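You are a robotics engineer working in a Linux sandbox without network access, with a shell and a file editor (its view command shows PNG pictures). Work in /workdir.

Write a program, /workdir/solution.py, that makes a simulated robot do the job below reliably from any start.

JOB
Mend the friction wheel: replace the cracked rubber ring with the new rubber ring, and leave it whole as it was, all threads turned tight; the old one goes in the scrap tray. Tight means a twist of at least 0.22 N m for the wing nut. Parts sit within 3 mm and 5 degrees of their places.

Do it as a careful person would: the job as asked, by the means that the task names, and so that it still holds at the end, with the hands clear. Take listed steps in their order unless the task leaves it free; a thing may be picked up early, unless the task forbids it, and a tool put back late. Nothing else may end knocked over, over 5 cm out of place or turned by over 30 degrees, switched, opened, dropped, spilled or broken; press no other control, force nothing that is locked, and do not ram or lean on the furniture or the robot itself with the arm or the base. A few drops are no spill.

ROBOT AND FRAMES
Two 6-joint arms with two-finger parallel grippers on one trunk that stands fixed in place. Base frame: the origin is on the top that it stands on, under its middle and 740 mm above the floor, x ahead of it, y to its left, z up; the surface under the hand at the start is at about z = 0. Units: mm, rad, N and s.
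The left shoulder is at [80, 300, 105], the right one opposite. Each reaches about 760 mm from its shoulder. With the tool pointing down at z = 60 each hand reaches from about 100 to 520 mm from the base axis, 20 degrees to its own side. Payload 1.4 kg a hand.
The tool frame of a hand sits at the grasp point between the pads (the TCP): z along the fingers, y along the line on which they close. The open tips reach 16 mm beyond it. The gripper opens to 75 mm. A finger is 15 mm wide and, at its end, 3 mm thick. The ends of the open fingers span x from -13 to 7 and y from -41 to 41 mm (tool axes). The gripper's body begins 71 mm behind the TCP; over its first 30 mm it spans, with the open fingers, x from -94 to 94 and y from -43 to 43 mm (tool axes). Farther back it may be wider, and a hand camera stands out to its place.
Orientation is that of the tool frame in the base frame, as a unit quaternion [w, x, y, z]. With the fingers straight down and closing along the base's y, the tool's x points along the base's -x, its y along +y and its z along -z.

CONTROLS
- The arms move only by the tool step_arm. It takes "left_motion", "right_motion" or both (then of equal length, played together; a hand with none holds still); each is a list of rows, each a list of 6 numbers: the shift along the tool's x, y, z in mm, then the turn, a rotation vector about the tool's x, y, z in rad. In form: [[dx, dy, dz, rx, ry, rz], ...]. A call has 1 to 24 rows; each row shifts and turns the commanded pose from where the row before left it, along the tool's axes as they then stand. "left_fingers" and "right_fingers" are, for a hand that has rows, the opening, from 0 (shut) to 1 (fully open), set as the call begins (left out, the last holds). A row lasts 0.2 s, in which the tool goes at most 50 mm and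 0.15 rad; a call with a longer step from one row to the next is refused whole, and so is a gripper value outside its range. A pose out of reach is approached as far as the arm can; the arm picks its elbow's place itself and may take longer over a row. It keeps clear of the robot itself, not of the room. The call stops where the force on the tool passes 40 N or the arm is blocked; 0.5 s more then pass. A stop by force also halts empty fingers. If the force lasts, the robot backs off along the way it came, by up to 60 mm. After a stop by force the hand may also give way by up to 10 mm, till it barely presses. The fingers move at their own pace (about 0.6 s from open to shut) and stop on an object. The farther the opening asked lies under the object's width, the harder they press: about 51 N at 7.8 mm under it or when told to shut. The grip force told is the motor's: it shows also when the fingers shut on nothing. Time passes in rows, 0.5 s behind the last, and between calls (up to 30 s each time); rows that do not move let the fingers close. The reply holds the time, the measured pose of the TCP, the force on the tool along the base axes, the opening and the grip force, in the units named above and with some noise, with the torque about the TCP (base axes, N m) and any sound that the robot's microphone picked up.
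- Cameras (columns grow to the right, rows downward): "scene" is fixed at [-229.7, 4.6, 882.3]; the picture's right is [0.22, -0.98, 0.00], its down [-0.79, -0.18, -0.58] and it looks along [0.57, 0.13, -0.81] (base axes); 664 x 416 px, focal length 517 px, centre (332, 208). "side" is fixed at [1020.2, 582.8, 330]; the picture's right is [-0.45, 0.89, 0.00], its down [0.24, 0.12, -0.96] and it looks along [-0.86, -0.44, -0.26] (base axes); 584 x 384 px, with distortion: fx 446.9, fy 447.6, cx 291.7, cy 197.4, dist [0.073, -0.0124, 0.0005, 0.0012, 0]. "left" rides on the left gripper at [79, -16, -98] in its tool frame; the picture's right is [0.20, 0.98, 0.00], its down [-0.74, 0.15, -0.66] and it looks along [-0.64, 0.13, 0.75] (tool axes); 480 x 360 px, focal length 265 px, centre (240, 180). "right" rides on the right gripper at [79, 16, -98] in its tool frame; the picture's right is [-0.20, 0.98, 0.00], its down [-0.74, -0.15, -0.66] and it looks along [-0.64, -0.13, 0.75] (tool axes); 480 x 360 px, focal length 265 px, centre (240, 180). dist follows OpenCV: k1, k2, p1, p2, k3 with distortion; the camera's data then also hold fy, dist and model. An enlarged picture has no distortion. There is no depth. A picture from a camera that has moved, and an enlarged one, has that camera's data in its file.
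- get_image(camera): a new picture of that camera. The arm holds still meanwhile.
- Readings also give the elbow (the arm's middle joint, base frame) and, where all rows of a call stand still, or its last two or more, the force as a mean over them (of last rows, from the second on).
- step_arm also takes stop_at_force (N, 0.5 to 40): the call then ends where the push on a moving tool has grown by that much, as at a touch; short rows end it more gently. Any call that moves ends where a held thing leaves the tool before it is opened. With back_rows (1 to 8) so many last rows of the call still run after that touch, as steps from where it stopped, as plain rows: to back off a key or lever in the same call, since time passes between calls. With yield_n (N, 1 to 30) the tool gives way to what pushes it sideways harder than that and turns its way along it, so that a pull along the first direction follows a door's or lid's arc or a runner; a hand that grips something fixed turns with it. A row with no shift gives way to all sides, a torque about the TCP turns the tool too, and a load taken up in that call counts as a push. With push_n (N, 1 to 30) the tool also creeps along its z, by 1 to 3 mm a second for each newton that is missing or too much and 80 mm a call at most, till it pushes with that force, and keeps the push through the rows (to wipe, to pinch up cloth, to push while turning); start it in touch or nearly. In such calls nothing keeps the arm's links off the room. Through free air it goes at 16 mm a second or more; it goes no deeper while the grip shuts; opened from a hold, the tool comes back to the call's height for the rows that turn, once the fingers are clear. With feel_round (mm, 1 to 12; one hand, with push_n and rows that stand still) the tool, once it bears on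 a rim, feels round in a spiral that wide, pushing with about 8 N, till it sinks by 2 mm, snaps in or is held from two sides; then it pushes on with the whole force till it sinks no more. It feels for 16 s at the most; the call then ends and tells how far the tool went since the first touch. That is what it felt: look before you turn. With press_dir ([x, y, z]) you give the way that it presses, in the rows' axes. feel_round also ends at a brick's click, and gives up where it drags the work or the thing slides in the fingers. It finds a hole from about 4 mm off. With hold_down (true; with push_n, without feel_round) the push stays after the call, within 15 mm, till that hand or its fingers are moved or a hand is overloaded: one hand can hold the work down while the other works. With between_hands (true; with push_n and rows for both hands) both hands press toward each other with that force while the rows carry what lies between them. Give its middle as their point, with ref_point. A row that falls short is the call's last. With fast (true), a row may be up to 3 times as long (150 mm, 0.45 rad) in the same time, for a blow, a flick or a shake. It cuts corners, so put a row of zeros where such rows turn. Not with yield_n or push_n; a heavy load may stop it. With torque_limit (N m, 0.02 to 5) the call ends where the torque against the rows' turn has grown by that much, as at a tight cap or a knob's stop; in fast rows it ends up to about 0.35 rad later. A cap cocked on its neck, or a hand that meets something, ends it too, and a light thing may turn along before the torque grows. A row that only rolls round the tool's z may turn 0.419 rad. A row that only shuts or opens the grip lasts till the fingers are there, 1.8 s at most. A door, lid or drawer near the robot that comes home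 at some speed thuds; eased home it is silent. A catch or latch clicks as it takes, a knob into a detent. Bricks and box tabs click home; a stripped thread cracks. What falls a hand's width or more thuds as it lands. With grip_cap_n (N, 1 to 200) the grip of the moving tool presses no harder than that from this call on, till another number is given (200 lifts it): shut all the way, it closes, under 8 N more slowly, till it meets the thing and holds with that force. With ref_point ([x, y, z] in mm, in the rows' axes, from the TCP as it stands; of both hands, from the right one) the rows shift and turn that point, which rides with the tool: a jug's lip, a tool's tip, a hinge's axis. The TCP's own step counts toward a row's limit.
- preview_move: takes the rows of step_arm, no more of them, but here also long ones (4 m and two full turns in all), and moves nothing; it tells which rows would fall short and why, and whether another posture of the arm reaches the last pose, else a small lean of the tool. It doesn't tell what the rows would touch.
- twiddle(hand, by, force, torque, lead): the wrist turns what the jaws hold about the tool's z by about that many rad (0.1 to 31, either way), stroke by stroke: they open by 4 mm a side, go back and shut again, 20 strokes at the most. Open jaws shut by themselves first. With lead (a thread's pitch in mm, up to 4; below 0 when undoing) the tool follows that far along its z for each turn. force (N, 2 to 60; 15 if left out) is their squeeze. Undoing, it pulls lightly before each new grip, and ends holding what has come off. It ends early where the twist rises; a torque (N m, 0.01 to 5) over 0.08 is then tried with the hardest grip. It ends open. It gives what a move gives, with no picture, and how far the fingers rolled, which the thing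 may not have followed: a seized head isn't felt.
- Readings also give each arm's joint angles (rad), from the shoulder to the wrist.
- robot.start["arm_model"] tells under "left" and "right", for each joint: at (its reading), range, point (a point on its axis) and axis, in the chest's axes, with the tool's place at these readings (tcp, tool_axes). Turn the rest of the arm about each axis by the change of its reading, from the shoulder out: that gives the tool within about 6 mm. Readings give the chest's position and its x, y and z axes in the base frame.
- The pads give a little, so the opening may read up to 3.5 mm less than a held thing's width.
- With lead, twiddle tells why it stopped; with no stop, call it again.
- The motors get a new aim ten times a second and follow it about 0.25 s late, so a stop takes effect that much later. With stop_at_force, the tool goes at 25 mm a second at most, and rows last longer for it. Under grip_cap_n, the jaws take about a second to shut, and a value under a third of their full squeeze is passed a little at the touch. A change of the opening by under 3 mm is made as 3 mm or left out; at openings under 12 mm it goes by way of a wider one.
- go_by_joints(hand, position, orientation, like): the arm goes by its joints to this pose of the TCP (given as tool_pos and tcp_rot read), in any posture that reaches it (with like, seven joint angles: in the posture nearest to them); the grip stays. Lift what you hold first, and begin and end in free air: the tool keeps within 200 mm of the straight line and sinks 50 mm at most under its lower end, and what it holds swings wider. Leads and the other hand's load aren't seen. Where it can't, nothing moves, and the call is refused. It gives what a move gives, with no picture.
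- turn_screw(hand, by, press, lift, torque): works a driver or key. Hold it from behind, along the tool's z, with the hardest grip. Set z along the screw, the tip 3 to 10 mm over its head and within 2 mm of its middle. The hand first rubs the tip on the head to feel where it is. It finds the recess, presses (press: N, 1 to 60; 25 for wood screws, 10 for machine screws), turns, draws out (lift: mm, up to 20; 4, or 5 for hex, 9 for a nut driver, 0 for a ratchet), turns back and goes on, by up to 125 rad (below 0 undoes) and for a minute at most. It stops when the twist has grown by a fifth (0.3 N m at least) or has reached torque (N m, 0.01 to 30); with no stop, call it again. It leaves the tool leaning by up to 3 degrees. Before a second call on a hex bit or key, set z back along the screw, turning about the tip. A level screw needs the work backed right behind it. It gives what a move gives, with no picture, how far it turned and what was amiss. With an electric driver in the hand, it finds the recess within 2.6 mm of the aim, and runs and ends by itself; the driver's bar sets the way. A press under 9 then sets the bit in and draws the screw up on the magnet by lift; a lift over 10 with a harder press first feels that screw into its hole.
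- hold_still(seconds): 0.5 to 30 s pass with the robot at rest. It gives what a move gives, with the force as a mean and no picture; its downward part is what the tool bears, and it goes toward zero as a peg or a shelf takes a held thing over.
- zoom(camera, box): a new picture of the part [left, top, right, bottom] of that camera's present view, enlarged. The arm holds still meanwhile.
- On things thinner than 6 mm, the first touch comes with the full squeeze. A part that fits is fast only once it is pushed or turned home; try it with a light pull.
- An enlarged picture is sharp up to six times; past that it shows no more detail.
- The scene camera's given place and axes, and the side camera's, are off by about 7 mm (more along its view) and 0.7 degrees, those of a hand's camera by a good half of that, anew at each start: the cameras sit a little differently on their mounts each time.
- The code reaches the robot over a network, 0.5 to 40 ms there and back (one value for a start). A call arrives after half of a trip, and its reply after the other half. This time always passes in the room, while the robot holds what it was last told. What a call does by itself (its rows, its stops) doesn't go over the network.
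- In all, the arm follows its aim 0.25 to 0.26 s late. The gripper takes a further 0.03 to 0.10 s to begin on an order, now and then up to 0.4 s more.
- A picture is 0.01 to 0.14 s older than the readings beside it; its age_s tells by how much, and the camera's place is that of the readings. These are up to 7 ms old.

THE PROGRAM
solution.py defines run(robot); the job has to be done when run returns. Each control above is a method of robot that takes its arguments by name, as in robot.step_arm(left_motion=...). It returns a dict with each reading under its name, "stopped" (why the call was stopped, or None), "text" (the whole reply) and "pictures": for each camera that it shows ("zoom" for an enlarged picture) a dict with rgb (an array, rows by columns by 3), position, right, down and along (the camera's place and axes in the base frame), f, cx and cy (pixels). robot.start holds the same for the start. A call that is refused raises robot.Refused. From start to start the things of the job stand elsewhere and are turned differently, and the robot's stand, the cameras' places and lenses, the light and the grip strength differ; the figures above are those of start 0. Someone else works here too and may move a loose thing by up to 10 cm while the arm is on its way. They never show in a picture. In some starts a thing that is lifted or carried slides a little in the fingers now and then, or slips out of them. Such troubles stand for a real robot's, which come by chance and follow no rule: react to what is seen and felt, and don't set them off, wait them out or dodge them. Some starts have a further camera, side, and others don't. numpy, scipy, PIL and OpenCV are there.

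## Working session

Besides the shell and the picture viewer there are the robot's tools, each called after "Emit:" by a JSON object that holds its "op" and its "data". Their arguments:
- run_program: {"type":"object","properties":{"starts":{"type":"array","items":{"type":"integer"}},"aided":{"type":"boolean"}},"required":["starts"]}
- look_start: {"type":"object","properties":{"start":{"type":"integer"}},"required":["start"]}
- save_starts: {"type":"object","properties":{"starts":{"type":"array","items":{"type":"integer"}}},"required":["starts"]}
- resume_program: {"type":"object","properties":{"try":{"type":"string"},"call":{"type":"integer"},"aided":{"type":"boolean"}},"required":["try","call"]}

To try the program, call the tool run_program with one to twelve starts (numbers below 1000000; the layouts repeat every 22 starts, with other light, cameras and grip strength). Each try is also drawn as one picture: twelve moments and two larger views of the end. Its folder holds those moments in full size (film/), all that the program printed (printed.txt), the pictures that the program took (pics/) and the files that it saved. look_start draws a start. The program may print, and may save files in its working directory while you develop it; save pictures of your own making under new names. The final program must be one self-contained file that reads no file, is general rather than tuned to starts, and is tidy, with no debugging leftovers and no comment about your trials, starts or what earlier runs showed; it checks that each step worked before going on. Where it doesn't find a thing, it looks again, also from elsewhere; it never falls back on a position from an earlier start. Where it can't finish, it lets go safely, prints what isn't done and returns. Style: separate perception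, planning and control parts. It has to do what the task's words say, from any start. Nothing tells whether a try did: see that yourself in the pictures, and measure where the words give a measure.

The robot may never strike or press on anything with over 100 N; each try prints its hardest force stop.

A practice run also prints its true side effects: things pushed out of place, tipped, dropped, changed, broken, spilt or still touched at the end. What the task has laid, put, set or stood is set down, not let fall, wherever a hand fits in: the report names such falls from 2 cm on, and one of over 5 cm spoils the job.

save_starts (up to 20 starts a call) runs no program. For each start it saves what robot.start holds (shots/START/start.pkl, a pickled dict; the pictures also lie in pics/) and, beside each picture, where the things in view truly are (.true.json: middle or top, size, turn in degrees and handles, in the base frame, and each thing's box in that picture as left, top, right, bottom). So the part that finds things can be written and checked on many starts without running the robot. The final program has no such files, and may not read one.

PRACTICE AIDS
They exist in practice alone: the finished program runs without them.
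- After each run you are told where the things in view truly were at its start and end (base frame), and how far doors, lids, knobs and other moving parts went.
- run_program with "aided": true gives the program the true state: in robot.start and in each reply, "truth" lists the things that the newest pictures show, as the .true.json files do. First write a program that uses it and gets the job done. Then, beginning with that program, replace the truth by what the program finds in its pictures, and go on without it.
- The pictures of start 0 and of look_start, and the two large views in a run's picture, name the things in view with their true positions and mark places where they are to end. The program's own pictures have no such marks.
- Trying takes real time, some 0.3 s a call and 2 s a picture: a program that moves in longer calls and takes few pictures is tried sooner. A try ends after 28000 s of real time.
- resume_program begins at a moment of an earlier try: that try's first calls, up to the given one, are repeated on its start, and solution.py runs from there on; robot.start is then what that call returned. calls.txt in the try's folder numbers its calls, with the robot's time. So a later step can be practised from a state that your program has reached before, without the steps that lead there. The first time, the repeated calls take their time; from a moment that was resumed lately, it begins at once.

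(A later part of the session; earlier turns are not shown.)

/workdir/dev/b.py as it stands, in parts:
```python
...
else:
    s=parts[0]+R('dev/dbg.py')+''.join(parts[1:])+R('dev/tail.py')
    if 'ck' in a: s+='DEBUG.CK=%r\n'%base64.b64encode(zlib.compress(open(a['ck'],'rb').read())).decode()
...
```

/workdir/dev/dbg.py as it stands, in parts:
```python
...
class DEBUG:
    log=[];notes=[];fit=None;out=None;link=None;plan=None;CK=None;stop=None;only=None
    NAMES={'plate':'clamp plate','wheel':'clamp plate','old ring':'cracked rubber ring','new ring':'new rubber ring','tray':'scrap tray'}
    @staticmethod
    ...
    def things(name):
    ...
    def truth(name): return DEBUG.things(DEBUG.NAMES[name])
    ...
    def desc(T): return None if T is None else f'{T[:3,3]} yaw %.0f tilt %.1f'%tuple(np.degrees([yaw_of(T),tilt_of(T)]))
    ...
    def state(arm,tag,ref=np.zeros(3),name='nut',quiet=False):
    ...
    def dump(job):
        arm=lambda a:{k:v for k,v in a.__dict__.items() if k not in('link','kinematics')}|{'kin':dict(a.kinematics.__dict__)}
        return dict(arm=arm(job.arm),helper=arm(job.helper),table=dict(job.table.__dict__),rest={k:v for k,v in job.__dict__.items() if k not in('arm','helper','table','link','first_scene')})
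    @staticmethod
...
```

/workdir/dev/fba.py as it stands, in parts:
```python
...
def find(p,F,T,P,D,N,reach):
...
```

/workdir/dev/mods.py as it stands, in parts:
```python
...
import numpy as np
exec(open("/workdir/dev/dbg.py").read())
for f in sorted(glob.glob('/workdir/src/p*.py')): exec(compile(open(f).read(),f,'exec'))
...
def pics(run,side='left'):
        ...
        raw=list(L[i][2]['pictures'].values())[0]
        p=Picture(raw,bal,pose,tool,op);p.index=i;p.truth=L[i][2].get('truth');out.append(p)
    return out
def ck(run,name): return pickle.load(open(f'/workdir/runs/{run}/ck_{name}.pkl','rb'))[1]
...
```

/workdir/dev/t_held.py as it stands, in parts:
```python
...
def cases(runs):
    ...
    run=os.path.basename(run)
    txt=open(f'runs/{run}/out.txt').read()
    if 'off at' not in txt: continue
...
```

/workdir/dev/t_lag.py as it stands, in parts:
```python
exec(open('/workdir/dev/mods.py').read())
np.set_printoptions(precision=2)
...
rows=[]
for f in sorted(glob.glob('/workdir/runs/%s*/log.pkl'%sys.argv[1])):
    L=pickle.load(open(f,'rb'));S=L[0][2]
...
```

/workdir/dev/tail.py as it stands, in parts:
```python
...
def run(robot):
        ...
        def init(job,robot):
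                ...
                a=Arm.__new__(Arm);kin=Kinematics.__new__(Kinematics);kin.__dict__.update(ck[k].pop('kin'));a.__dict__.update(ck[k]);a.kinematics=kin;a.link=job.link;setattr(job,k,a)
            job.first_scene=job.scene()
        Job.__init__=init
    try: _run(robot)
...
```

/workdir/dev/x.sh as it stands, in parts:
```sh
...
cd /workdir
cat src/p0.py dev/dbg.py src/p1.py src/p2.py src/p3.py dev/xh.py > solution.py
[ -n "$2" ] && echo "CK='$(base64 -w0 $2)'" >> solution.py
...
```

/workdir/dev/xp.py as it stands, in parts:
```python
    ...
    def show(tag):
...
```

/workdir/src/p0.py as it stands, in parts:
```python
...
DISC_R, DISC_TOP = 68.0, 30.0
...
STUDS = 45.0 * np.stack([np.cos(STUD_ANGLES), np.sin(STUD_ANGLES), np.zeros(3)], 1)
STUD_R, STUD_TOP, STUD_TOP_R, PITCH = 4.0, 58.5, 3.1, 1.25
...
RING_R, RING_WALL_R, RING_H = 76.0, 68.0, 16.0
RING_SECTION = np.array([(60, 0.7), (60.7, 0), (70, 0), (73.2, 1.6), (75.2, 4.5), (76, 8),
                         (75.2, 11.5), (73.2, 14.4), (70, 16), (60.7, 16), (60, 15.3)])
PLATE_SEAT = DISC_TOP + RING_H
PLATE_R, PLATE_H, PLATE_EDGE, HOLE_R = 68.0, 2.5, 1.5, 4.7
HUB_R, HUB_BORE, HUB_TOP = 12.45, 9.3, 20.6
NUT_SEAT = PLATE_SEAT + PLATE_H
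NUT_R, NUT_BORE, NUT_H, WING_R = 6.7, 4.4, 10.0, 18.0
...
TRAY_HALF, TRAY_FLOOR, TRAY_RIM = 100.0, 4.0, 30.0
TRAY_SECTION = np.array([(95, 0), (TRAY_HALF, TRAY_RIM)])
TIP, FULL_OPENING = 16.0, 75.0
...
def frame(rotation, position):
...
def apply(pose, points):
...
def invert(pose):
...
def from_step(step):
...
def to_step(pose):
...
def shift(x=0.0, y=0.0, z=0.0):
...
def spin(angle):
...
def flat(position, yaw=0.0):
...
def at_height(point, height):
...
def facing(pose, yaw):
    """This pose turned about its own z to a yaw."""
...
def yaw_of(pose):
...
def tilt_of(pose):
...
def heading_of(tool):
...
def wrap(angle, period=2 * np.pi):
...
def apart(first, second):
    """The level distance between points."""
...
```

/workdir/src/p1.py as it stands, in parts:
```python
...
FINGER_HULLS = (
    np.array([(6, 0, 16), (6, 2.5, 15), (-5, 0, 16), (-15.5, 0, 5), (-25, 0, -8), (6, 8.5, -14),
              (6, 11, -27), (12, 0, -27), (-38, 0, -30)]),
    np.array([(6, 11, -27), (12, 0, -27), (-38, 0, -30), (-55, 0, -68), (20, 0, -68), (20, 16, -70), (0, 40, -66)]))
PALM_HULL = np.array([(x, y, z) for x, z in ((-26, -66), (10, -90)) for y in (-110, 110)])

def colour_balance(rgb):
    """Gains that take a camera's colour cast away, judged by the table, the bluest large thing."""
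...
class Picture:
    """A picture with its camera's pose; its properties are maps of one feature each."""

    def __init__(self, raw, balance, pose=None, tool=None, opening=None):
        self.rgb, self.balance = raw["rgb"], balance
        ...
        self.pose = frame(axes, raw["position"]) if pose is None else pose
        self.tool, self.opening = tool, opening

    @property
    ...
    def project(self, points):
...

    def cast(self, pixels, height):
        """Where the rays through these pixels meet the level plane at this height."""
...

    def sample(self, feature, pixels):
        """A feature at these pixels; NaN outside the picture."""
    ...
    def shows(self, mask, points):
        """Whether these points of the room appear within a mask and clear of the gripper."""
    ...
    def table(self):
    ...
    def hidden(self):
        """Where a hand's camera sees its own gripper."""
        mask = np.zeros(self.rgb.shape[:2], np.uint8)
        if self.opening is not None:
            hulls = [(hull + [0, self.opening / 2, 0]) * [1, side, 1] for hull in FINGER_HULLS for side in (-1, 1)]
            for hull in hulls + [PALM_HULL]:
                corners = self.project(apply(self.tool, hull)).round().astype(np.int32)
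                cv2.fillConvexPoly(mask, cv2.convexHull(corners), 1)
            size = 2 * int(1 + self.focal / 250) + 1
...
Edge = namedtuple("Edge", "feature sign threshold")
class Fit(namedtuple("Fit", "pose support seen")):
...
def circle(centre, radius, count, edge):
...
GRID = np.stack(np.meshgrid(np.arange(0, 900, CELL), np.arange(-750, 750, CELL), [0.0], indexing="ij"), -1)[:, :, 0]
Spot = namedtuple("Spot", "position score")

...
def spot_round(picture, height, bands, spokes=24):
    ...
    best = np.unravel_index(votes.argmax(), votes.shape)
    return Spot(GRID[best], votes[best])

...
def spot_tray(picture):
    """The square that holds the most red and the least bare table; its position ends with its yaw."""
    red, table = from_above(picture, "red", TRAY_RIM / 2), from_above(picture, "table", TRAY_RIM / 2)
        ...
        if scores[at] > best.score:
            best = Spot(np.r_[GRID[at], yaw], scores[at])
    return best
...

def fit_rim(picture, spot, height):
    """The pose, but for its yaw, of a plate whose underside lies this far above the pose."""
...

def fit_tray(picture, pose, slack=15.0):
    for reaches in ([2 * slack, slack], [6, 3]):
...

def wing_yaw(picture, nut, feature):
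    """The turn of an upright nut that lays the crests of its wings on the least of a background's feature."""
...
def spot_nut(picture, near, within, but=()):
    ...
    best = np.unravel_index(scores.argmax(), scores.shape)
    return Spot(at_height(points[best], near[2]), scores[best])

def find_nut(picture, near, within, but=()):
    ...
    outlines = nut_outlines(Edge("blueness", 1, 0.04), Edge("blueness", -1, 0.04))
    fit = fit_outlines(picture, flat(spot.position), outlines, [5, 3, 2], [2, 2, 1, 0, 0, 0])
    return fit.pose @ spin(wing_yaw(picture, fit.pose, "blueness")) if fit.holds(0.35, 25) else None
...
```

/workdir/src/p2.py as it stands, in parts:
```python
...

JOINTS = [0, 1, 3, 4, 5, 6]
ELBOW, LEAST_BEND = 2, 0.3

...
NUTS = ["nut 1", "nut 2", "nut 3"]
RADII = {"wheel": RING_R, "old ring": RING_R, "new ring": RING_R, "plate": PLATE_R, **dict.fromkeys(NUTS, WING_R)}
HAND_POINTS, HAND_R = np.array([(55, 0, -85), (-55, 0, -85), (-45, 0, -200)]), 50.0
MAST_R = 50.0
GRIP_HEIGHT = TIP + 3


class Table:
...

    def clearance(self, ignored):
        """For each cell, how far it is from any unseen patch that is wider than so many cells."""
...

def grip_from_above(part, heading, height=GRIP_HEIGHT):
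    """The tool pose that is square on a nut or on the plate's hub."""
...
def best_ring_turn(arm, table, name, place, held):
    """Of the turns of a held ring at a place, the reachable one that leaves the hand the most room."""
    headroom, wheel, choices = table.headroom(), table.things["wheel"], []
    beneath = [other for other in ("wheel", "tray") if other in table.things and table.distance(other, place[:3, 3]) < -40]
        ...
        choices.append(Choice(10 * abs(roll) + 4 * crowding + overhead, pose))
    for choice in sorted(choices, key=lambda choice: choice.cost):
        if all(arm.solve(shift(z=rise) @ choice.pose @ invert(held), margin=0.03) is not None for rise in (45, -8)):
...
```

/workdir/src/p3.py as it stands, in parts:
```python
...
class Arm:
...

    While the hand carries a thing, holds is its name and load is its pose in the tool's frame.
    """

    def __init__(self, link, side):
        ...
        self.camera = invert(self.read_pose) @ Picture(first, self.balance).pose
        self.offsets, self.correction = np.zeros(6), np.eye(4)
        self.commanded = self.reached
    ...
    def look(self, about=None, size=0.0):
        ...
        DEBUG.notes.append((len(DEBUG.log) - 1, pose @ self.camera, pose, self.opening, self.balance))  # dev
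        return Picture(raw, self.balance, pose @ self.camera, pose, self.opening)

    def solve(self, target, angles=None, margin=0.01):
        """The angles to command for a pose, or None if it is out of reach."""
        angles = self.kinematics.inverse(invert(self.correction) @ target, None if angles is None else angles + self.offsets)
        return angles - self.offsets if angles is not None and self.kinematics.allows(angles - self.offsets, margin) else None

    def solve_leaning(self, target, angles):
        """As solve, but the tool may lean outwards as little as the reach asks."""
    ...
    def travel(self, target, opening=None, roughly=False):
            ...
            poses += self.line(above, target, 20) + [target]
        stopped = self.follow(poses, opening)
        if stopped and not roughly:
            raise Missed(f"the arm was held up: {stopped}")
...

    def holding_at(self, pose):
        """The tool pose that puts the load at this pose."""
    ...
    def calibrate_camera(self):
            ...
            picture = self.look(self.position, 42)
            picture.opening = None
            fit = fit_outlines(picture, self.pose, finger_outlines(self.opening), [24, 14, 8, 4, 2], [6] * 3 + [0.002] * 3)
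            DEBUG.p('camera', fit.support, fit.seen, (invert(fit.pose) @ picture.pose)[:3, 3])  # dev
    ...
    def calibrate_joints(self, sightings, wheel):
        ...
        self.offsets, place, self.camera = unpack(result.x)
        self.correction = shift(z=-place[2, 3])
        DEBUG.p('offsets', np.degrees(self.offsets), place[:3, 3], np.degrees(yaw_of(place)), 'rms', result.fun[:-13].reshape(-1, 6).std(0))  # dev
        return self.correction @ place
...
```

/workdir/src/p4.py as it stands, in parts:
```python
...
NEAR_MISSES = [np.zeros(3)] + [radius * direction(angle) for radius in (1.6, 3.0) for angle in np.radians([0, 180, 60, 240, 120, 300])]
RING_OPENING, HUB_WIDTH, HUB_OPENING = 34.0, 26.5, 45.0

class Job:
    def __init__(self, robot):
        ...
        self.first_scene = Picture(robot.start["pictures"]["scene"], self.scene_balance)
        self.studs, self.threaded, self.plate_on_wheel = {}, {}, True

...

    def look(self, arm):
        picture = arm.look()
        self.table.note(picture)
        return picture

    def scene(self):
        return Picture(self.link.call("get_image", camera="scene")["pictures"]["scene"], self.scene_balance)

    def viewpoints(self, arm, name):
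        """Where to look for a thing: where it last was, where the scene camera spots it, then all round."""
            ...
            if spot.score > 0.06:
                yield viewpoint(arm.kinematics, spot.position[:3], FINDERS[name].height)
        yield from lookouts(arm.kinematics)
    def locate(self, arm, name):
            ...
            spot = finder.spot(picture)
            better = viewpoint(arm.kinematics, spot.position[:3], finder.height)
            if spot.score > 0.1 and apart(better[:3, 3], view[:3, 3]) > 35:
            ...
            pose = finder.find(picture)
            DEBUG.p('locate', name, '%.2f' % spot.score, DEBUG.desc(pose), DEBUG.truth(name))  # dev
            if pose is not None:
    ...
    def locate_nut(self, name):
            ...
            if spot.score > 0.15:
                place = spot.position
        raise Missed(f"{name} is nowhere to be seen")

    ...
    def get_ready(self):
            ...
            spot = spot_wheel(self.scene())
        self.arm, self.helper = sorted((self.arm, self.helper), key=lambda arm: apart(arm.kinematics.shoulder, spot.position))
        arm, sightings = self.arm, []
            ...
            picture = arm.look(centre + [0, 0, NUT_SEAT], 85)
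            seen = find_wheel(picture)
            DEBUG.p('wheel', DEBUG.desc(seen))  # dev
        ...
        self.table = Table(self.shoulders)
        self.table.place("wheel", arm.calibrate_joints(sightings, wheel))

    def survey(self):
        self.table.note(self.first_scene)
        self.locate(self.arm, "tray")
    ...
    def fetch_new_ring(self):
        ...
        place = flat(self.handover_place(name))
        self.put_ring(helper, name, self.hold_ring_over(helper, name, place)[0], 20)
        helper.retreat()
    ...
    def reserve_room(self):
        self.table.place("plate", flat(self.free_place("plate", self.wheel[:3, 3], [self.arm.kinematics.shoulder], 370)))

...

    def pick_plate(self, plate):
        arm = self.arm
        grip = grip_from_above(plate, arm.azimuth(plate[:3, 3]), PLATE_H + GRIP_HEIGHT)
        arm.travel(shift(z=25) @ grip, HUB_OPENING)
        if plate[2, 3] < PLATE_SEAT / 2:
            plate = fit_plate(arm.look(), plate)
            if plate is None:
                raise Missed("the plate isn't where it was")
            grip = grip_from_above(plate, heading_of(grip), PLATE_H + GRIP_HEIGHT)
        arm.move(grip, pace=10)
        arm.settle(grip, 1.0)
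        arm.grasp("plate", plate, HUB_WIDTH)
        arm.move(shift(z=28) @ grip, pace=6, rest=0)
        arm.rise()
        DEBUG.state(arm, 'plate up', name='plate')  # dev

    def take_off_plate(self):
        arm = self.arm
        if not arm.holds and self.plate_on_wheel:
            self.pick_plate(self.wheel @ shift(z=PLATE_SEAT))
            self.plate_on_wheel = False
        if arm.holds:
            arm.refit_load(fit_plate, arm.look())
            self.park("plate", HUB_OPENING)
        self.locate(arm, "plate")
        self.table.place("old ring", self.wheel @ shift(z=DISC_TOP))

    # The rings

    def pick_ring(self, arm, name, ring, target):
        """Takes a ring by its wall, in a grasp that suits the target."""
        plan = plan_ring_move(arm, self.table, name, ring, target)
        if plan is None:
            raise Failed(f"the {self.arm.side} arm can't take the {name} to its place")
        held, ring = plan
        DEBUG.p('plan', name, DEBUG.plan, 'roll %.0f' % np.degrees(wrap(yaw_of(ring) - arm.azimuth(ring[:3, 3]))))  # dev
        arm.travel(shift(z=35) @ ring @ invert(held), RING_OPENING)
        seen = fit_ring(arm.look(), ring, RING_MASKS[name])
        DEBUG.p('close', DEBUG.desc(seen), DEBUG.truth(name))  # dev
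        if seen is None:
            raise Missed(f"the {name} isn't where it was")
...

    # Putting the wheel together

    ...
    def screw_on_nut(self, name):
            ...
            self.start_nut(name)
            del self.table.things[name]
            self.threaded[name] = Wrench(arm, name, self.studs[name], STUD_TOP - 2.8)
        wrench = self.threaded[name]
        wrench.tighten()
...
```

```bash
cd /workdir && cp -r src src_018 && python - <<'E'
import re
def sub(f,a,b,n=1):
    s=open(f).read();assert s.count(a)>=1,(f,a);
    if n==1: assert s.count(a)==1,(f,a,s.count(a))
    open(f,'w').write(s.replace(a,b))
def block(f,start,end,new):
    s=open(f).read();i=s.index(start);j=s.index(end,i+1) if end else len(s);open(f,'w').write(s[:i]+new+s[j:])
P1,P2,P3,P4=['src/p%d.py'%k for k in (1,2,3,4)]
# ---- perception
sub(P1,'''def colour_balance(rgb):''','''def gripper_hulls(tool, opening):
    fingers = [(hull + [0, opening / 2, 0]) * [1, side, 1] for hull in FINGER_HULLS for side in (-1, 1)]
    return [apply(tool, hull) for hull in fingers + [PALM_HULL]]


def ring_hulls(pose):
    sections = [apply(pose @ spin(angle), np.insert(RING_SECTION, 1, 0, 1)) for angle in np.linspace(0, 2 * np.pi, 25)]
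    return [np.r_[first, second] for first, second in zip(sections, sections[1:])]


def colour_balance(rgb):''')
sub(P1,'''    """A picture with its camera's pose; its properties are maps of one feature each."""

    def __init__(self, raw, balance, pose=None, tool=None, opening=None):''','''    """A picture with its camera's pose and the convex hulls that block its view.

    Its properties are maps of one feature each.
    """

    def __init__(self, raw, balance, pose=None, hulls=()):''')
sub(P1,'        self.tool, self.opening = tool, opening\n','        self.hulls = list(hulls)\n')
block(P1,'''        """Where a hand's camera sees its own gripper."""''','\n\n# -----','''        mask = np.zeros(self.rgb.shape[:2], np.uint8)
        for hull in self.hulls:
            cv2.fillConvexPoly(mask, cv2.convexHull(self.project(hull).round().astype(np.int32)), 1)
        size = 2 * int(1 + self.focal / 250) + 1
        return cv2.dilate(mask, np.ones((size, size), np.uint8))
''')
block(P1,'    def cast(self','    def sample','')
sub(P1,'Spot = namedtuple("Spot", "position score")','Spot = namedtuple("Spot", "pose score")')
sub(P1,'return Spot(GRID[best], votes[best])','return Spot(flat(GRID[best]), votes[best])')
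sub(P1,'''the least bare table; its position ends with its yaw."""''','''the least bare table."""''')
sub(P1,'Spot(np.r_[GRID[at], yaw], scores[at])','Spot(flat(GRID[at], yaw), scores[at])')
block(P1,'def fit_rim','def fit_tray','''def best_guess(score, mean, spread, count=1200, rounds=10):
    """Narrows a cloud of guesses down to the one that scores best."""
    noise = np.random.default_rng(0).standard_normal((rounds, count, len(mean)))
    for scatter in noise:
        guesses = mean + spread * scatter
        best = guesses[np.argsort(score(guesses))[-count // 25:]]
        mean, spread = best.mean(0), 0.3 * np.asarray(spread) + best.std(0)
    return mean


def rough_round(picture, near, mask, inside, outside):
    """The pose, level or not, of a round part that shows a mask at some radii and not at others."""
    points = np.concatenate([circle(np.zeros(3), radius, 24, ANY_EDGE).points for radius in inside + outside])
    weights = np.repeat([1 / len(inside)] * len(inside) + [-0.7 / len(outside)] * len(outside), 24)

    def score(steps):
        turned = np.einsum("nij,pj->npi", Rotation.from_rotvec(steps[:, 3:]).as_matrix(), points)
        return picture.shows(mask, turned + steps[:, None, :3]) @ weights

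    return from_step(best_guess(score, np.r_[at_height(near[:3, 3], 25), 0, 0, 0], [30, 30, 20, 0.2, 0.2, 0]))


def find_wheel(picture, near):
    """The whole wheel, nuts on."""
    outlines, freedom = wheel_outlines(range(3)), [10, 10, 10, 0.07, 0.07, 0.1]
    pose = fit_outlines(picture, near, outlines[:1], [28, 20, 12, 5], [12, 12, 10, 0.07, 0.07, 0]).pose
    pose = pose @ spin(stud_yaw(picture, pose, NUT_SEAT + NUT_H))
    pose = fit_outlines(picture, pose, outlines[:1] + outlines[3:], [10, 5], freedom).pose
    fit = fit_outlines(picture, pose, outlines, [3, 2], freedom)
    return fit.pose if fit.holds(0.55, 120) else None


def fit_plate(picture, pose, slack=4.0):
    """The plate keeps its yaw unless two of its holes show."""
    eye, freedom = apply(invert(pose), picture.eye), [slack] * 3 + [slack / 80] * 3
    rim = fit_outlines(picture, pose, plate_outlines()[:1], [4 * slack, 2 * slack, 4], freedom[:5] + [0]).pose
    turned = rim @ spin(wrap(stud_yaw(picture, rim, PLATE_EDGE), 2 * np.pi / 3))
    fit = fit_outlines(picture, turned, plate_outlines() + hole_outlines(eye), [4, 3, 2], freedom)
    if not fit.holds(0.45, 100):
        return None
    return fit.pose if (fit.support[3:] > 8).sum() >= 2 else facing(fit.pose, yaw_of(pose))


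def find_plate(picture, near):
    return fit_plate(picture, rough_round(picture, near, "gold", [30, 63], [73]))


def fit_ring(picture, pose, mask, slack=4.0):
    for reaches in ([3 * slack, 1.5 * slack], [4, 2]):
        outlines = ring_outlines(apply(invert(pose), picture.eye), mask)
        fit = fit_outlines(picture, pose, outlines, reaches, [slack] * 3 + [slack / 100] * 2 + [0])
        pose = fit.pose
    return pose if fit.holds(0.5, 60) else None


def find_ring(picture, near, mask):
    return fit_ring(picture, rough_round(picture, near, mask, [63, 73], [50, 86]) @ shift(z=-RING_H / 2), mask, 6.0)


''')
block(P1,'def fit_tray','def wing_yaw','''def find_tray(picture, pose):
    for reaches in ([30, 15], [6, 3]):
        sides = silhouette(np.zeros(3), TRAY_SECTION, apply(invert(pose), picture.eye), True, 4, ANY_EDGE)
        outlines = [segment(middle - 80 * along, middle + 80 * along, outward, 30, Edge("redness", -1, 0.15))
                    for middle, along, outward in zip(*sides[:3])]
        fit = fit_outlines(picture, pose, outlines, reaches, [15, 15, 7, 0.015, 0.015, 0.09])
        pose = fit.pose
    return pose if (fit.support >= 6).sum() >= 3 and fit.holds(0.6) else None


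''')
sub(P1,'Spot(at_height(points[best], near[2]), scores[best])','Spot(flat(at_height(points[best], near[2])), scores[best])')
sub(P1,'fit_outlines(picture, flat(spot.position), outlines, [5, 3, 2]','fit_outlines(picture, spot.pose, outlines, [5, 3, 2]')
# ---- planning
sub(P2,'HAND_POINTS, HAND_R =','''# The upright solids of each thing: middle, inner and outer radius, and top.
SOLIDS = {"wheel": [((0, 0), -1, DISC_R, DISC_TOP)] + [(stud[:2], -1, 10, STUD_TOP) for stud in STUDS],
          "tray": [((0, 0), 92, TRAY_HALF, TRAY_RIM)], "plate": [((0, 0), -1, PLATE_R, PLATE_H), ((0, 0), -1, HUB_R, HUB_TOP)],
          **dict.fromkeys(RING_MASKS, [((0, 0), 60, RING_R, RING_H)]), **dict.fromkeys(NUTS, [((0, 0), -1, WING_R, 2 * NUT_H)])}
HAND_POINTS, HAND_R =''')
sub(P2,'''"plate": PLATE_R, **dict.fromkeys(NUTS, WING_R)}''','''"plate": PLATE_R, "plate's place": PLATE_R,
         **dict.fromkeys(NUTS, WING_R)}''')
sub(P2,'''    def clearance(self''','''    def finger_room(self, points, but):
        """How far sideways the nearest of these points is from anything that stands higher than it."""
        rooms = [np.inf]
        for name in self.things.keys() & SOLIDS.keys() - {but}:
            local = apply(invert(self.things[name]), points)
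            for middle, inner, outer, top in SOLIDS[name]:
                radii = np.linalg.norm(local[local[:, 2] < top - 4, :2] - middle, np.inf if name == "tray" else 2, axis=1)
                rooms.extend(np.maximum(inner - radii, radii - outer))
        return min(rooms)

    def clearance(self''')
block(P2,'''    headroom, wheel, choices''','''    for choice in sorted''','''    headroom, choices = table.headroom(), []
    for roll in np.radians(np.arange(-90, 91, 10)):
        pose = facing(place, arm.azimuth(place[:3, 3]) + roll)
        tool = pose @ invert(held)
        room = table.finger_room(apply(tool, finger_points(RING_OPENING)), name)
        overhead = np.clip(HAND_R + 50 - headroom[cells(apply(tool, HAND_POINTS))], 0, None).mean()
        choices.append(Choice(10 * abs(roll) + 2 * max(0, 25 - room) + 10 * max(0, -room) + overhead, pose))
''')
sub(P2,'''def grip_from_above''','''def finger_points(opening):
    """Points on the outer faces of the fingers, in the tool's frame."""
    return np.array([(x, side * (opening / 2 + y), z) for side in (-1, 1)
                     for x, y, z in ((6, 2, 16), (-5, 2, 16), (-15, 2, 5), (-25, 2, -8), (6, 7, -8), (-38, 2, -30), (10, 11, -27))])


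def grip_from_above''')
sub(P2,'GRIP_HEIGHT = TIP + 3\n','GRIP_HEIGHT = TIP + 3\nRING_OPENING = 34.0\n')
sub(P2,'JOINTS = [0, 1, 3, 4, 5, 6]\nELBOW, LEAST_BEND = 2, 0.3','JOINTS = [0, 1, 3, 4, 5, 6]\nELBOW, PITCH_JOINTS, LEAST_BEND = 2, slice(1, 4), 0.3')
# ---- control
sub(P3,'''    While the hand carries a thing, holds is its name and load is its pose in the tool's frame.
''','''    While the hand carries a thing, holds is its name and load is its pose in the tool's frame.
    The wrist meets its stop before the readings tell; spare_lean is the turn that is kept in hand for that.
''')
sub(P3,'self.offsets, self.correction = np.zeros(6), np.eye(4)','self.offsets, self.correction, self.spare_lean = np.zeros(6), np.eye(4), 0.05')
sub(P3,'return Picture(raw, self.balance, pose @ self.camera, pose, self.opening)','return Picture(raw, self.balance, pose @ self.camera, gripper_hulls(pose, self.opening))')
block(P3,'''        angles = self.kinematics.inverse(invert(self.correction)''','    def solve_leaning','''        kinematics = self.kinematics
        angles = kinematics.inverse(invert(self.correction) @ target, None if angles is None else angles + self.offsets)
        if angles is None or not kinematics.allows(angles - self.offsets, margin):
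            return None
        angles = angles - self.offsets
        strained = kinematics.inverse(kinematics.leaning(kinematics.forward(angles), -self.spare_lean), angles)
        return angles if kinematics.allows(strained, 0.0) else None

''')
sub(P3,'''        stopped = self.follow(poses, opening)
        if stopped and not roughly''','''        stopped = self.follow(poses, None if self.holds else opening)
        if stopped and not roughly''')
sub(P3,'            picture.opening = None\n','            picture.hulls = []\n')
sub(P3,'''        self.correction = shift(z=-place[2, 3])
''','''        drift = np.mean([self.kinematics.forward(angles) - self.kinematics.forward(angles + self.offsets) for angles, _ in sightings], 0)
        self.correction = shift(*drift[:2, 3], -place[2, 3])
        self.spare_lean = max(0.0, 0.55 * self.offsets[PITCH_JOINTS].sum())
''')
sub(P3,'''    def holding_at(self''','''    def lift(self):
        """Raises the thing in the hand gently from where it lies, then up and level."""
        self.move(shift(z=30) @ self.aim, pace=7, rest=0)
        held = self.aim @ self.load
        self.move(self.holding_at(flat(at_height(held[:3, 3], max(held[2, 3], TRAVEL_HEIGHT - GRIP_HEIGHT)), yaw_of(held))), pace=15)
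        self.trim()

    def holding_at(self''')
# ---- job
sub(P4,'RING_OPENING, HUB_WIDTH, HUB_OPENING = 34.0, 26.5, 45.0','HUB_WIDTH, HUB_OPENING = 26.5, 45.0')
sub(P4,'self.studs, self.threaded, self.plate_on_wheel = {}, {}, True','self.studs, self.threaded = {}, {}')
block(P4,'    def look(self, arm)','    def scene','''    def look(self, arm):
        """A picture of the table, past what the hand holds."""
        picture = arm.look()
        if arm.holds in RING_MASKS:
            picture.hulls += ring_hulls(arm.pose @ arm.load)
        self.table.note(picture)
        return picture

''')
sub(P4,'yield viewpoint(arm.kinematics, spot.position[:3], FINDERS[name].height)','yield viewpoint(arm.kinematics, spot.pose[:3, 3], FINDERS[name].height)')
block(P4,'            better = viewpoint(','            DEBUG.p(\'locate\', name, \'%.2f','''            better = viewpoint(arm.kinematics, spot.pose[:3, 3], finder.height)
            if spot.score > 0.1 and apart(better[:3, 3], view[:3, 3]) > 35:
                arm.travel(better, roughly=True)
                picture = self.look(arm)
                spot = finder.spot(picture)
            near = spot.pose if spot.score > 0.1 else self.table.things.get(name)
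            pose = None if near is None else finder.find(picture, near)
''')
sub(P4,'                place = spot.position\n','                place = spot.pose[:3, 3]\n')
sub(P4,'apart(arm.kinematics.shoulder, spot.position)','apart(arm.kinematics.shoulder, spot.pose[:3, 3])')
sub(P4,'seen = find_wheel(picture)','seen = find_wheel(picture, spot_wheel(picture).pose)')
sub(P4,'''        self.table.place("wheel", arm.calibrate_joints(sightings, wheel))
''','''        self.table.place("wheel", arm.calibrate_joints(sightings, wheel))
        self.table.place("old ring", self.wheel @ shift(z=DISC_TOP))
        self.table.place("plate", self.wheel @ shift(z=PLATE_SEAT))
''')
sub(P4,'self.put_ring(helper, name, self.hold_ring_over(helper, name, place)[0], 20)','self.put_ring(helper, name, place, 20)')
sub(P4,'''        self.table.place("plate", flat(self.free_place("plate", self.wheel[:3, 3], [self.arm.kinematics.shoulder], 370)))''','''        place = self.free_place("plate", self.wheel[:3, 3], [self.arm.kinematics.shoulder], 370)
        self.table.place("plate's place", flat(place))''')
block(P4,'    def pick_plate','    # Putting the wheel together','''    def pick_plate(self, plate):
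        arm = self.arm
        grip = grip_from_above(plate, arm.azimuth(plate[:3, 3]), PLATE_H + GRIP_HEIGHT)
        arm.travel(grip @ shift(z=-25), HUB_OPENING)
        plate = fit_plate(arm.look(), plate)
        DEBUG.p('close', DEBUG.desc(plate), DEBUG.truth('plate'))  # dev
        if plate is None:
            raise Missed("the plate isn't where it was")
        grip = grip_from_above(plate, heading_of(grip), PLATE_H + GRIP_HEIGHT)
        arm.move(grip, pace=10)
        arm.settle(grip, 1.0)
        arm.grasp("plate", plate, HUB_WIDTH)
        arm.lift()
        DEBUG.state(arm, 'plate up', name='plate')  # dev

    def take_off_plate(self):
        arm = self.arm
        self.table.things.pop("plate's place", None)
        if not arm.holds:
            plate = self.locate(arm, "plate")
            if self.table.lies_free("plate"):
                return
            self.pick_plate(plate)
        arm.refit_load(fit_plate, arm.look())
        self.park("plate", HUB_OPENING)
        self.locate(arm, "plate")
        if not self.table.lies_free("plate"):
            raise Missed("the plate doesn't lie free on the table")

    # The rings

    def pick_ring(self, arm, name, ring, target):
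        """Takes a ring by its wall, in a grasp that suits the target."""
        plan = plan_ring_move(arm, self.table, name, ring, target)
        if plan is None:
            raise Failed(f"the {arm.side} arm can't take the {name} to its place")
        held, ring = plan
        DEBUG.p('plan', name, DEBUG.plan, 'roll %.0f' % np.degrees(wrap(yaw_of(ring) - arm.azimuth(ring[:3, 3]))))  # dev
        arm.travel(ring @ shift(z=35) @ invert(held), RING_OPENING)
        seen = fit_ring(arm.look(), ring, RING_MASKS[name])
        DEBUG.p('close', DEBUG.desc(seen), DEBUG.truth(name))  # dev
        if seen is None:
            raise Missed(f"the {name} isn't where it was")
        ring = facing(seen, yaw_of(ring))
        grip = ring @ invert(held)
        arm.move(grip, pace=10)
        arm.settle(grip, 1.2)
        arm.grasp(name, ring, RING_H)
        away = at_height(ring[:3, 3] - self.wheel[:3, 3], 0)
        overlap = 2 * RING_R + 8 - np.linalg.norm(away)
        if ring[2, 3] < RING_H / 2 and overlap > 0:
            arm.move(shift(*at_height(away * overlap / np.linalg.norm(away), 6)) @ grip, pace=6)
        arm.lift()
        DEBUG.state(arm, 'ring up', name=name)  # dev

    def put_ring(self, arm, name, place, slack=10):
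        """Sets the ring in the hand down; it may meet its place so many mm too high or too low."""
        put = best_ring_turn(arm, self.table, name, place, arm.load).pose
        if put is None:
            raise Failed(f"the {arm.side} arm can't bring the {name} to its place")
        arm.travel(shift(z=40) @ arm.holding_at(put))
        arm.refit_load(partial(fit_ring, mask=RING_MASKS[name]), arm.look())
        arm.settle(shift(z=34) @ arm.holding_at(put), 1.0)
        gap = arm.lower(arm.holding_at(put), slack + 10)
        DEBUG.state(arm, 'put %s gap %.1f' % (name, gap), name=name)  # dev
        if abs(gap) > slack:
            raise Missed(f"the {name} didn't go down into its place")
        self.table.place(name, shift(z=gap) @ put)
        arm.release(RING_H + 12)
        arm.rise()

    def tray_floor(self):
        return self.locate(self.arm, "tray") @ shift(z=TRAY_FLOOR)

    def ring_lies_at(self, name, place, slack):
        """Looks whether a ring lies level at a place, within so many mm to the side."""
        off = invert(place) @ self.locate(self.arm, name)
        DEBUG.p('lies at', to_step(off)[:3], np.degrees(tilt_of(off)))  # dev
        return np.abs(off[:2, 3]).max() < slack and abs(off[2, 3]) < 10 and tilt_of(off) < 0.08

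    def scrap_old_ring(self):
        arm, name = self.arm, "old ring"
        if not arm.holds:
            floor = self.tray_floor()
            if self.ring_lies_at(name, floor, 28):
                return
            self.pick_ring(arm, name, self.table.things[name], floor)
        self.put_ring(arm, name, self.tray_floor(), 14)
        if not self.ring_lies_at(name, self.tray_floor(), 28):
            raise Missed("the cracked ring doesn't lie in the tray")

    def seat_new_ring(self):
        arm, name, seat = self.arm, "new ring", self.wheel @ shift(z=DISC_TOP)
        if not arm.holds:
            self.pick_ring(arm, name, self.fetch_new_ring(), seat)
        self.put_ring(arm, name, seat)
        if not self.ring_lies_at(name, seat, 3.5):
            raise Missed("the new ring doesn't sit true")

''')
sub(P2,'''    def finger_room''','''    def lies_free(self, name):
        """Whether a thing lies level on the bare table, clear of the others."""
        pose = self.things[name]
        return pose[2, 3] < 12 and tilt_of(pose) < 0.08 and self.room(pose[:3, 3], [name]) > RADII[name] + 8

    def finger_room''')
sub(P4,'''            del self.table.things[name]
            self.threaded[name] = Wrench(arm, name, self.studs[name], STUD_TOP - 2.8)''','''            self.threaded[name] = Wrench(arm, name, self.studs[name], STUD_TOP - 2.8)
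            self.table.place(name, self.threaded[name].nut)''')
# ---- dev
sub('dev/dbg.py',"rest={k:v for k,v in job.__dict__.items() if k not in('arm','helper','table','link','first_scene')})","rest={k:v for k,v in job.__dict__.items() if k not in('arm','helper','table','link','first_scene','threaded')},threaded={k:(w.stud,w.height) for k,w in job.threaded.items()})")
sub('dev/tail.py',"            job.first_scene=job.scene()\n","            job.first_scene=job.scene();job.threaded={k:Wrench(job.arm,k,*v) for k,v in ck.get('threaded',{}).items()}\n")
sub('dev/mods.py',"p=Picture(raw,bal,pose,tool,op);","p=Picture(raw,bal,pose,gripper_hulls(tool,op));p.tool=tool;")
E
python dev/b.py && cat > dev/t_find.py <<'E'
exec(open('/workdir/dev/mods.py').read())
import re,time
# re-find things in the pictures that 'locate' used
for run in sorted(glob.glob('/workdir/runs/%s*'%sys.argv[1])):
    name=os.path.basename(run);P={}
    for side in('left',):
        for p in pics(name): P[p.index]=p
    for l in open(run+'/out.txt'):
        m=re.match(r'\[(\d+) \d+s\] (locate (plate|new ring|tray)|seated)',l)
        if not m: continue
        p=P[int(m[1])];what=m[3] or 'new ring'
        T={t['name']:t for t in p.truth}
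        if what=='tray':
            if 'cracked rubber ring' not in T or apart(T['cracked rubber ring']['centre'],T['scrap tray']['centre'])>100: continue
            what='old ring'
        t=T[DEBUG.NAMES[what]];t0=time.time()
        near=flat(np.array(t['centre'])+[25,-30,0])
        pose=FINDERS[what].find(p,near);f=DEBUG.fit
        print(name,m[1],what,DEBUG.desc(pose),t['centre'],t['tilt'],'%.2fs'%(time.time()-t0))
E
python dev/t_find.py 018 | cut -c1-150 | awk 'NR%2==1' | head -50
```

```text
018_start0 30 new ring [ 240.34 -268.27    9.93] yaw -0 tilt 1.4 [258.0, -267.0, 8.0] 0 0.35s
018_start0 72 new ring [ 234.87 -102.58    5.34] yaw -0 tilt 0.6 [253.0, -104.0, 8.0] 0 0.31s
018_start0 264 old ring [422.04 340.06   5.54] yaw 0 tilt 1.5 [445.0, 336.0, 12.0] 0 0.40s
018_start1 198 plate [287.   411.28  -1.12] yaw 24 tilt 1.0 [282.0, 410.0, 10.0] 0 0.27s
018_start1 235 new ring [155.66  81.4    2.9 ] yaw -0 tilt 0.8 [145.0, 78.0, 8.0] 0 0.32s
018_start1 268 plate [288.42 410.69  -2.21] yaw 24 tilt 0.9 [282.0, 410.0, 10.0] 0 0.27s
018_start11 206 plate [256.02   0.34   1.45] yaw -49 tilt 0.4 [263.0, -5.0, 10.0] 0 0.26s
018_start11 236 old ring [552.88 354.21   8.54] yaw 0 tilt 0.6 [565.0, 352.0, 12.0] 0 0.30s
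018_start13 214 plate [176.04  43.23  -1.07] yaw -59 tilt 0.5 [205.0, 44.0, 10.0] 0 0.28s
018_start2 32 new ring [ 147.59 -126.01    4.44] yaw -0 tilt 0.3 [147.0, -128.0, 8.0] 0 0.37s
018_start2 232 old ring [488.3  268.12   7.58] yaw -0 tilt 1.0 [493.0, 271.0, 12.0] 0 0.32s
018_start20 36 new ring [ 252.92 -229.37    1.58] yaw 0 tilt 1.5 [252.0, -234.0, 8.0] 0 0.35s
018_start20 49 new ring [ 180.84 -177.59    1.88] yaw 0 tilt 1.7 [182.0, -185.0, 8.0] 0 0.46s
018_start20 261 plate [285.78 290.85  -3.82] yaw 11 tilt 0.6 [294.0, 292.0, 10.0] 0 0.28s
018_start20 293 old ring [506.73 392.99   8.34] yaw 0 tilt 0.9 [518.0, 397.0, 12.0] 0 0.39s
018_start20 323 old ring [505.28 392.21   8.45] yaw 0 tilt 1.0 [518.0, 397.0, 12.0] 0 0.40s
018_start20 357 new ring [206.06  -6.98   1.94] yaw -0 tilt 0.5 [212.0, -6.0, 8.0] 0 0.47s
018_start20 390 plate [286.28 291.07  -3.49] yaw 12 tilt 0.5 [294.0, 292.0, 10.0] 0 0.44s
018_start21 212 plate [ 289.24 -291.31   -3.83] yaw 50 tilt 1.0 [283.0, -291.0, 10.0] 0 0.28s
018_start3 30 new ring [ 205.52 -143.66    6.6 ] yaw 0 tilt 0.7 [203.0, -145.0, 8.0] 0 0.40s
018_start3 67 new ring [208.7    8.89   3.49] yaw -0 tilt 0.3 [208.0, 6.0, 8.0] 0 0.30s
018_start3 258 old ring [577.49 397.15   8.01] yaw 0 tilt 0.7 [585.0, 396.0, 12.0] 0 0.43s
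018_start3 311 new ring [366.38 200.42  31.05] yaw 0 tilt 0.3 [368.0, 198.0, 38.0] 0 0.45s
018_start4 30 new ring [209.79  60.29   0.82] yaw -0 tilt 0.6 [200.0, 57.0, 8.0] 0 0.44s
018_start4 217 old ring [653.35 441.03   5.61] yaw 0 tilt 0.7 [651.0, 437.0, 12.0] 0 0.34s
018_start4 269 new ring [446.83 199.58  31.04] yaw 0 tilt 0.4 [439.0, 197.0, 38.0] 0 0.33s
018_start6 30 new ring [ 265.98 -153.07    5.11] yaw -0 tilt 0.8 [264.0, -153.0, 8.0] 0 0.36s
018_start6 65 new ring [204.44  11.74   2.42] yaw -0 tilt 0.4 [205.0, 11.0, 8.0] 0 0.44s
018_start6 267 new ring [204.29  12.08   1.96] yaw -0 tilt 0.6 [205.0, 11.0, 8.0] 0 0.46s
018_start6 296 plate [389.72 376.82  -3.24] yaw 14 tilt 0.6 [394.0, 375.0, 10.0] 0 0.39s
018_start8 203 plate [329.4  351.95 -10.07] yaw 5 tilt 54.5 [349.0, 356.0, 10.0] 0 0.35s
018_start9 30 new ring [280.91 240.56  -1.86] yaw -0 tilt 0.2 [281.0, 237.0, 8.0] 0 0.32s
018_start9 217 old ring [665.2  307.35   6.4 ] yaw -0 tilt 0.4 [669.0, 301.0, 12.0] 0 0.31s
018_start9 266 new ring [439.2  200.52  30.72] yaw 0 tilt 0.2 [439.0, 198.0, 38.0] 0 0.34s
018_start9 279 plate [412.02 379.02  -2.31] yaw 20 tilt 0.6 [413.0, 376.0, 10.0] 0 0.26s
```

```bash
cd /workdir && python dev/t_find.py 018 > /tmp/f.txt; wc -l /tmp/f.txt; grep -E 'None|tilt ([3-9]|[0-9][0-9])\.' /tmp/f.txt | cut -c1-150
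```

```text
70 /tmp/f.txt
018_start0 36 new ring [ 263.08 -273.92    1.06] yaw 0 tilt 4.3 [258.0, -267.0, 8.0] 0 0.33s
018_start13 235 old ring [536.16 307.7   24.13] yaw -0 tilt 15.4 [561.0, 317.0, 32.0] 16 0.30s
018_start8 203 plate [329.4  351.95 -10.07] yaw 5 tilt 54.5 [349.0, 356.0, 10.0] 0 0.26s
```

```bash
cd /workdir && python - <<'E'
f='src/p1.py';s=open(f).read()
s=s.replace("return picture.shows(mask, turned + steps[:, None, :3]) @ weights","return picture.shows(mask, turned + steps[:, None, :3]) @ weights - 10 * (steps[:, 3:] ** 2).sum(1)")
open(f,'w').write(s)
E
python dev/t_find.py 018 | grep -E 'None|tilt ([3-9]|[0-9][0-9])\.' | cut -c1-150; python dev/b.py
```

```text
018_start0 36 new ring [ 263.08 -273.92    1.07] yaw 0 tilt 4.3 [258.0, -267.0, 8.0] 0 0.41s
018_start13 235 old ring [536.17 307.71  24.12] yaw -0 tilt 15.4 [561.0, 317.0, 32.0] 16 0.30s
```

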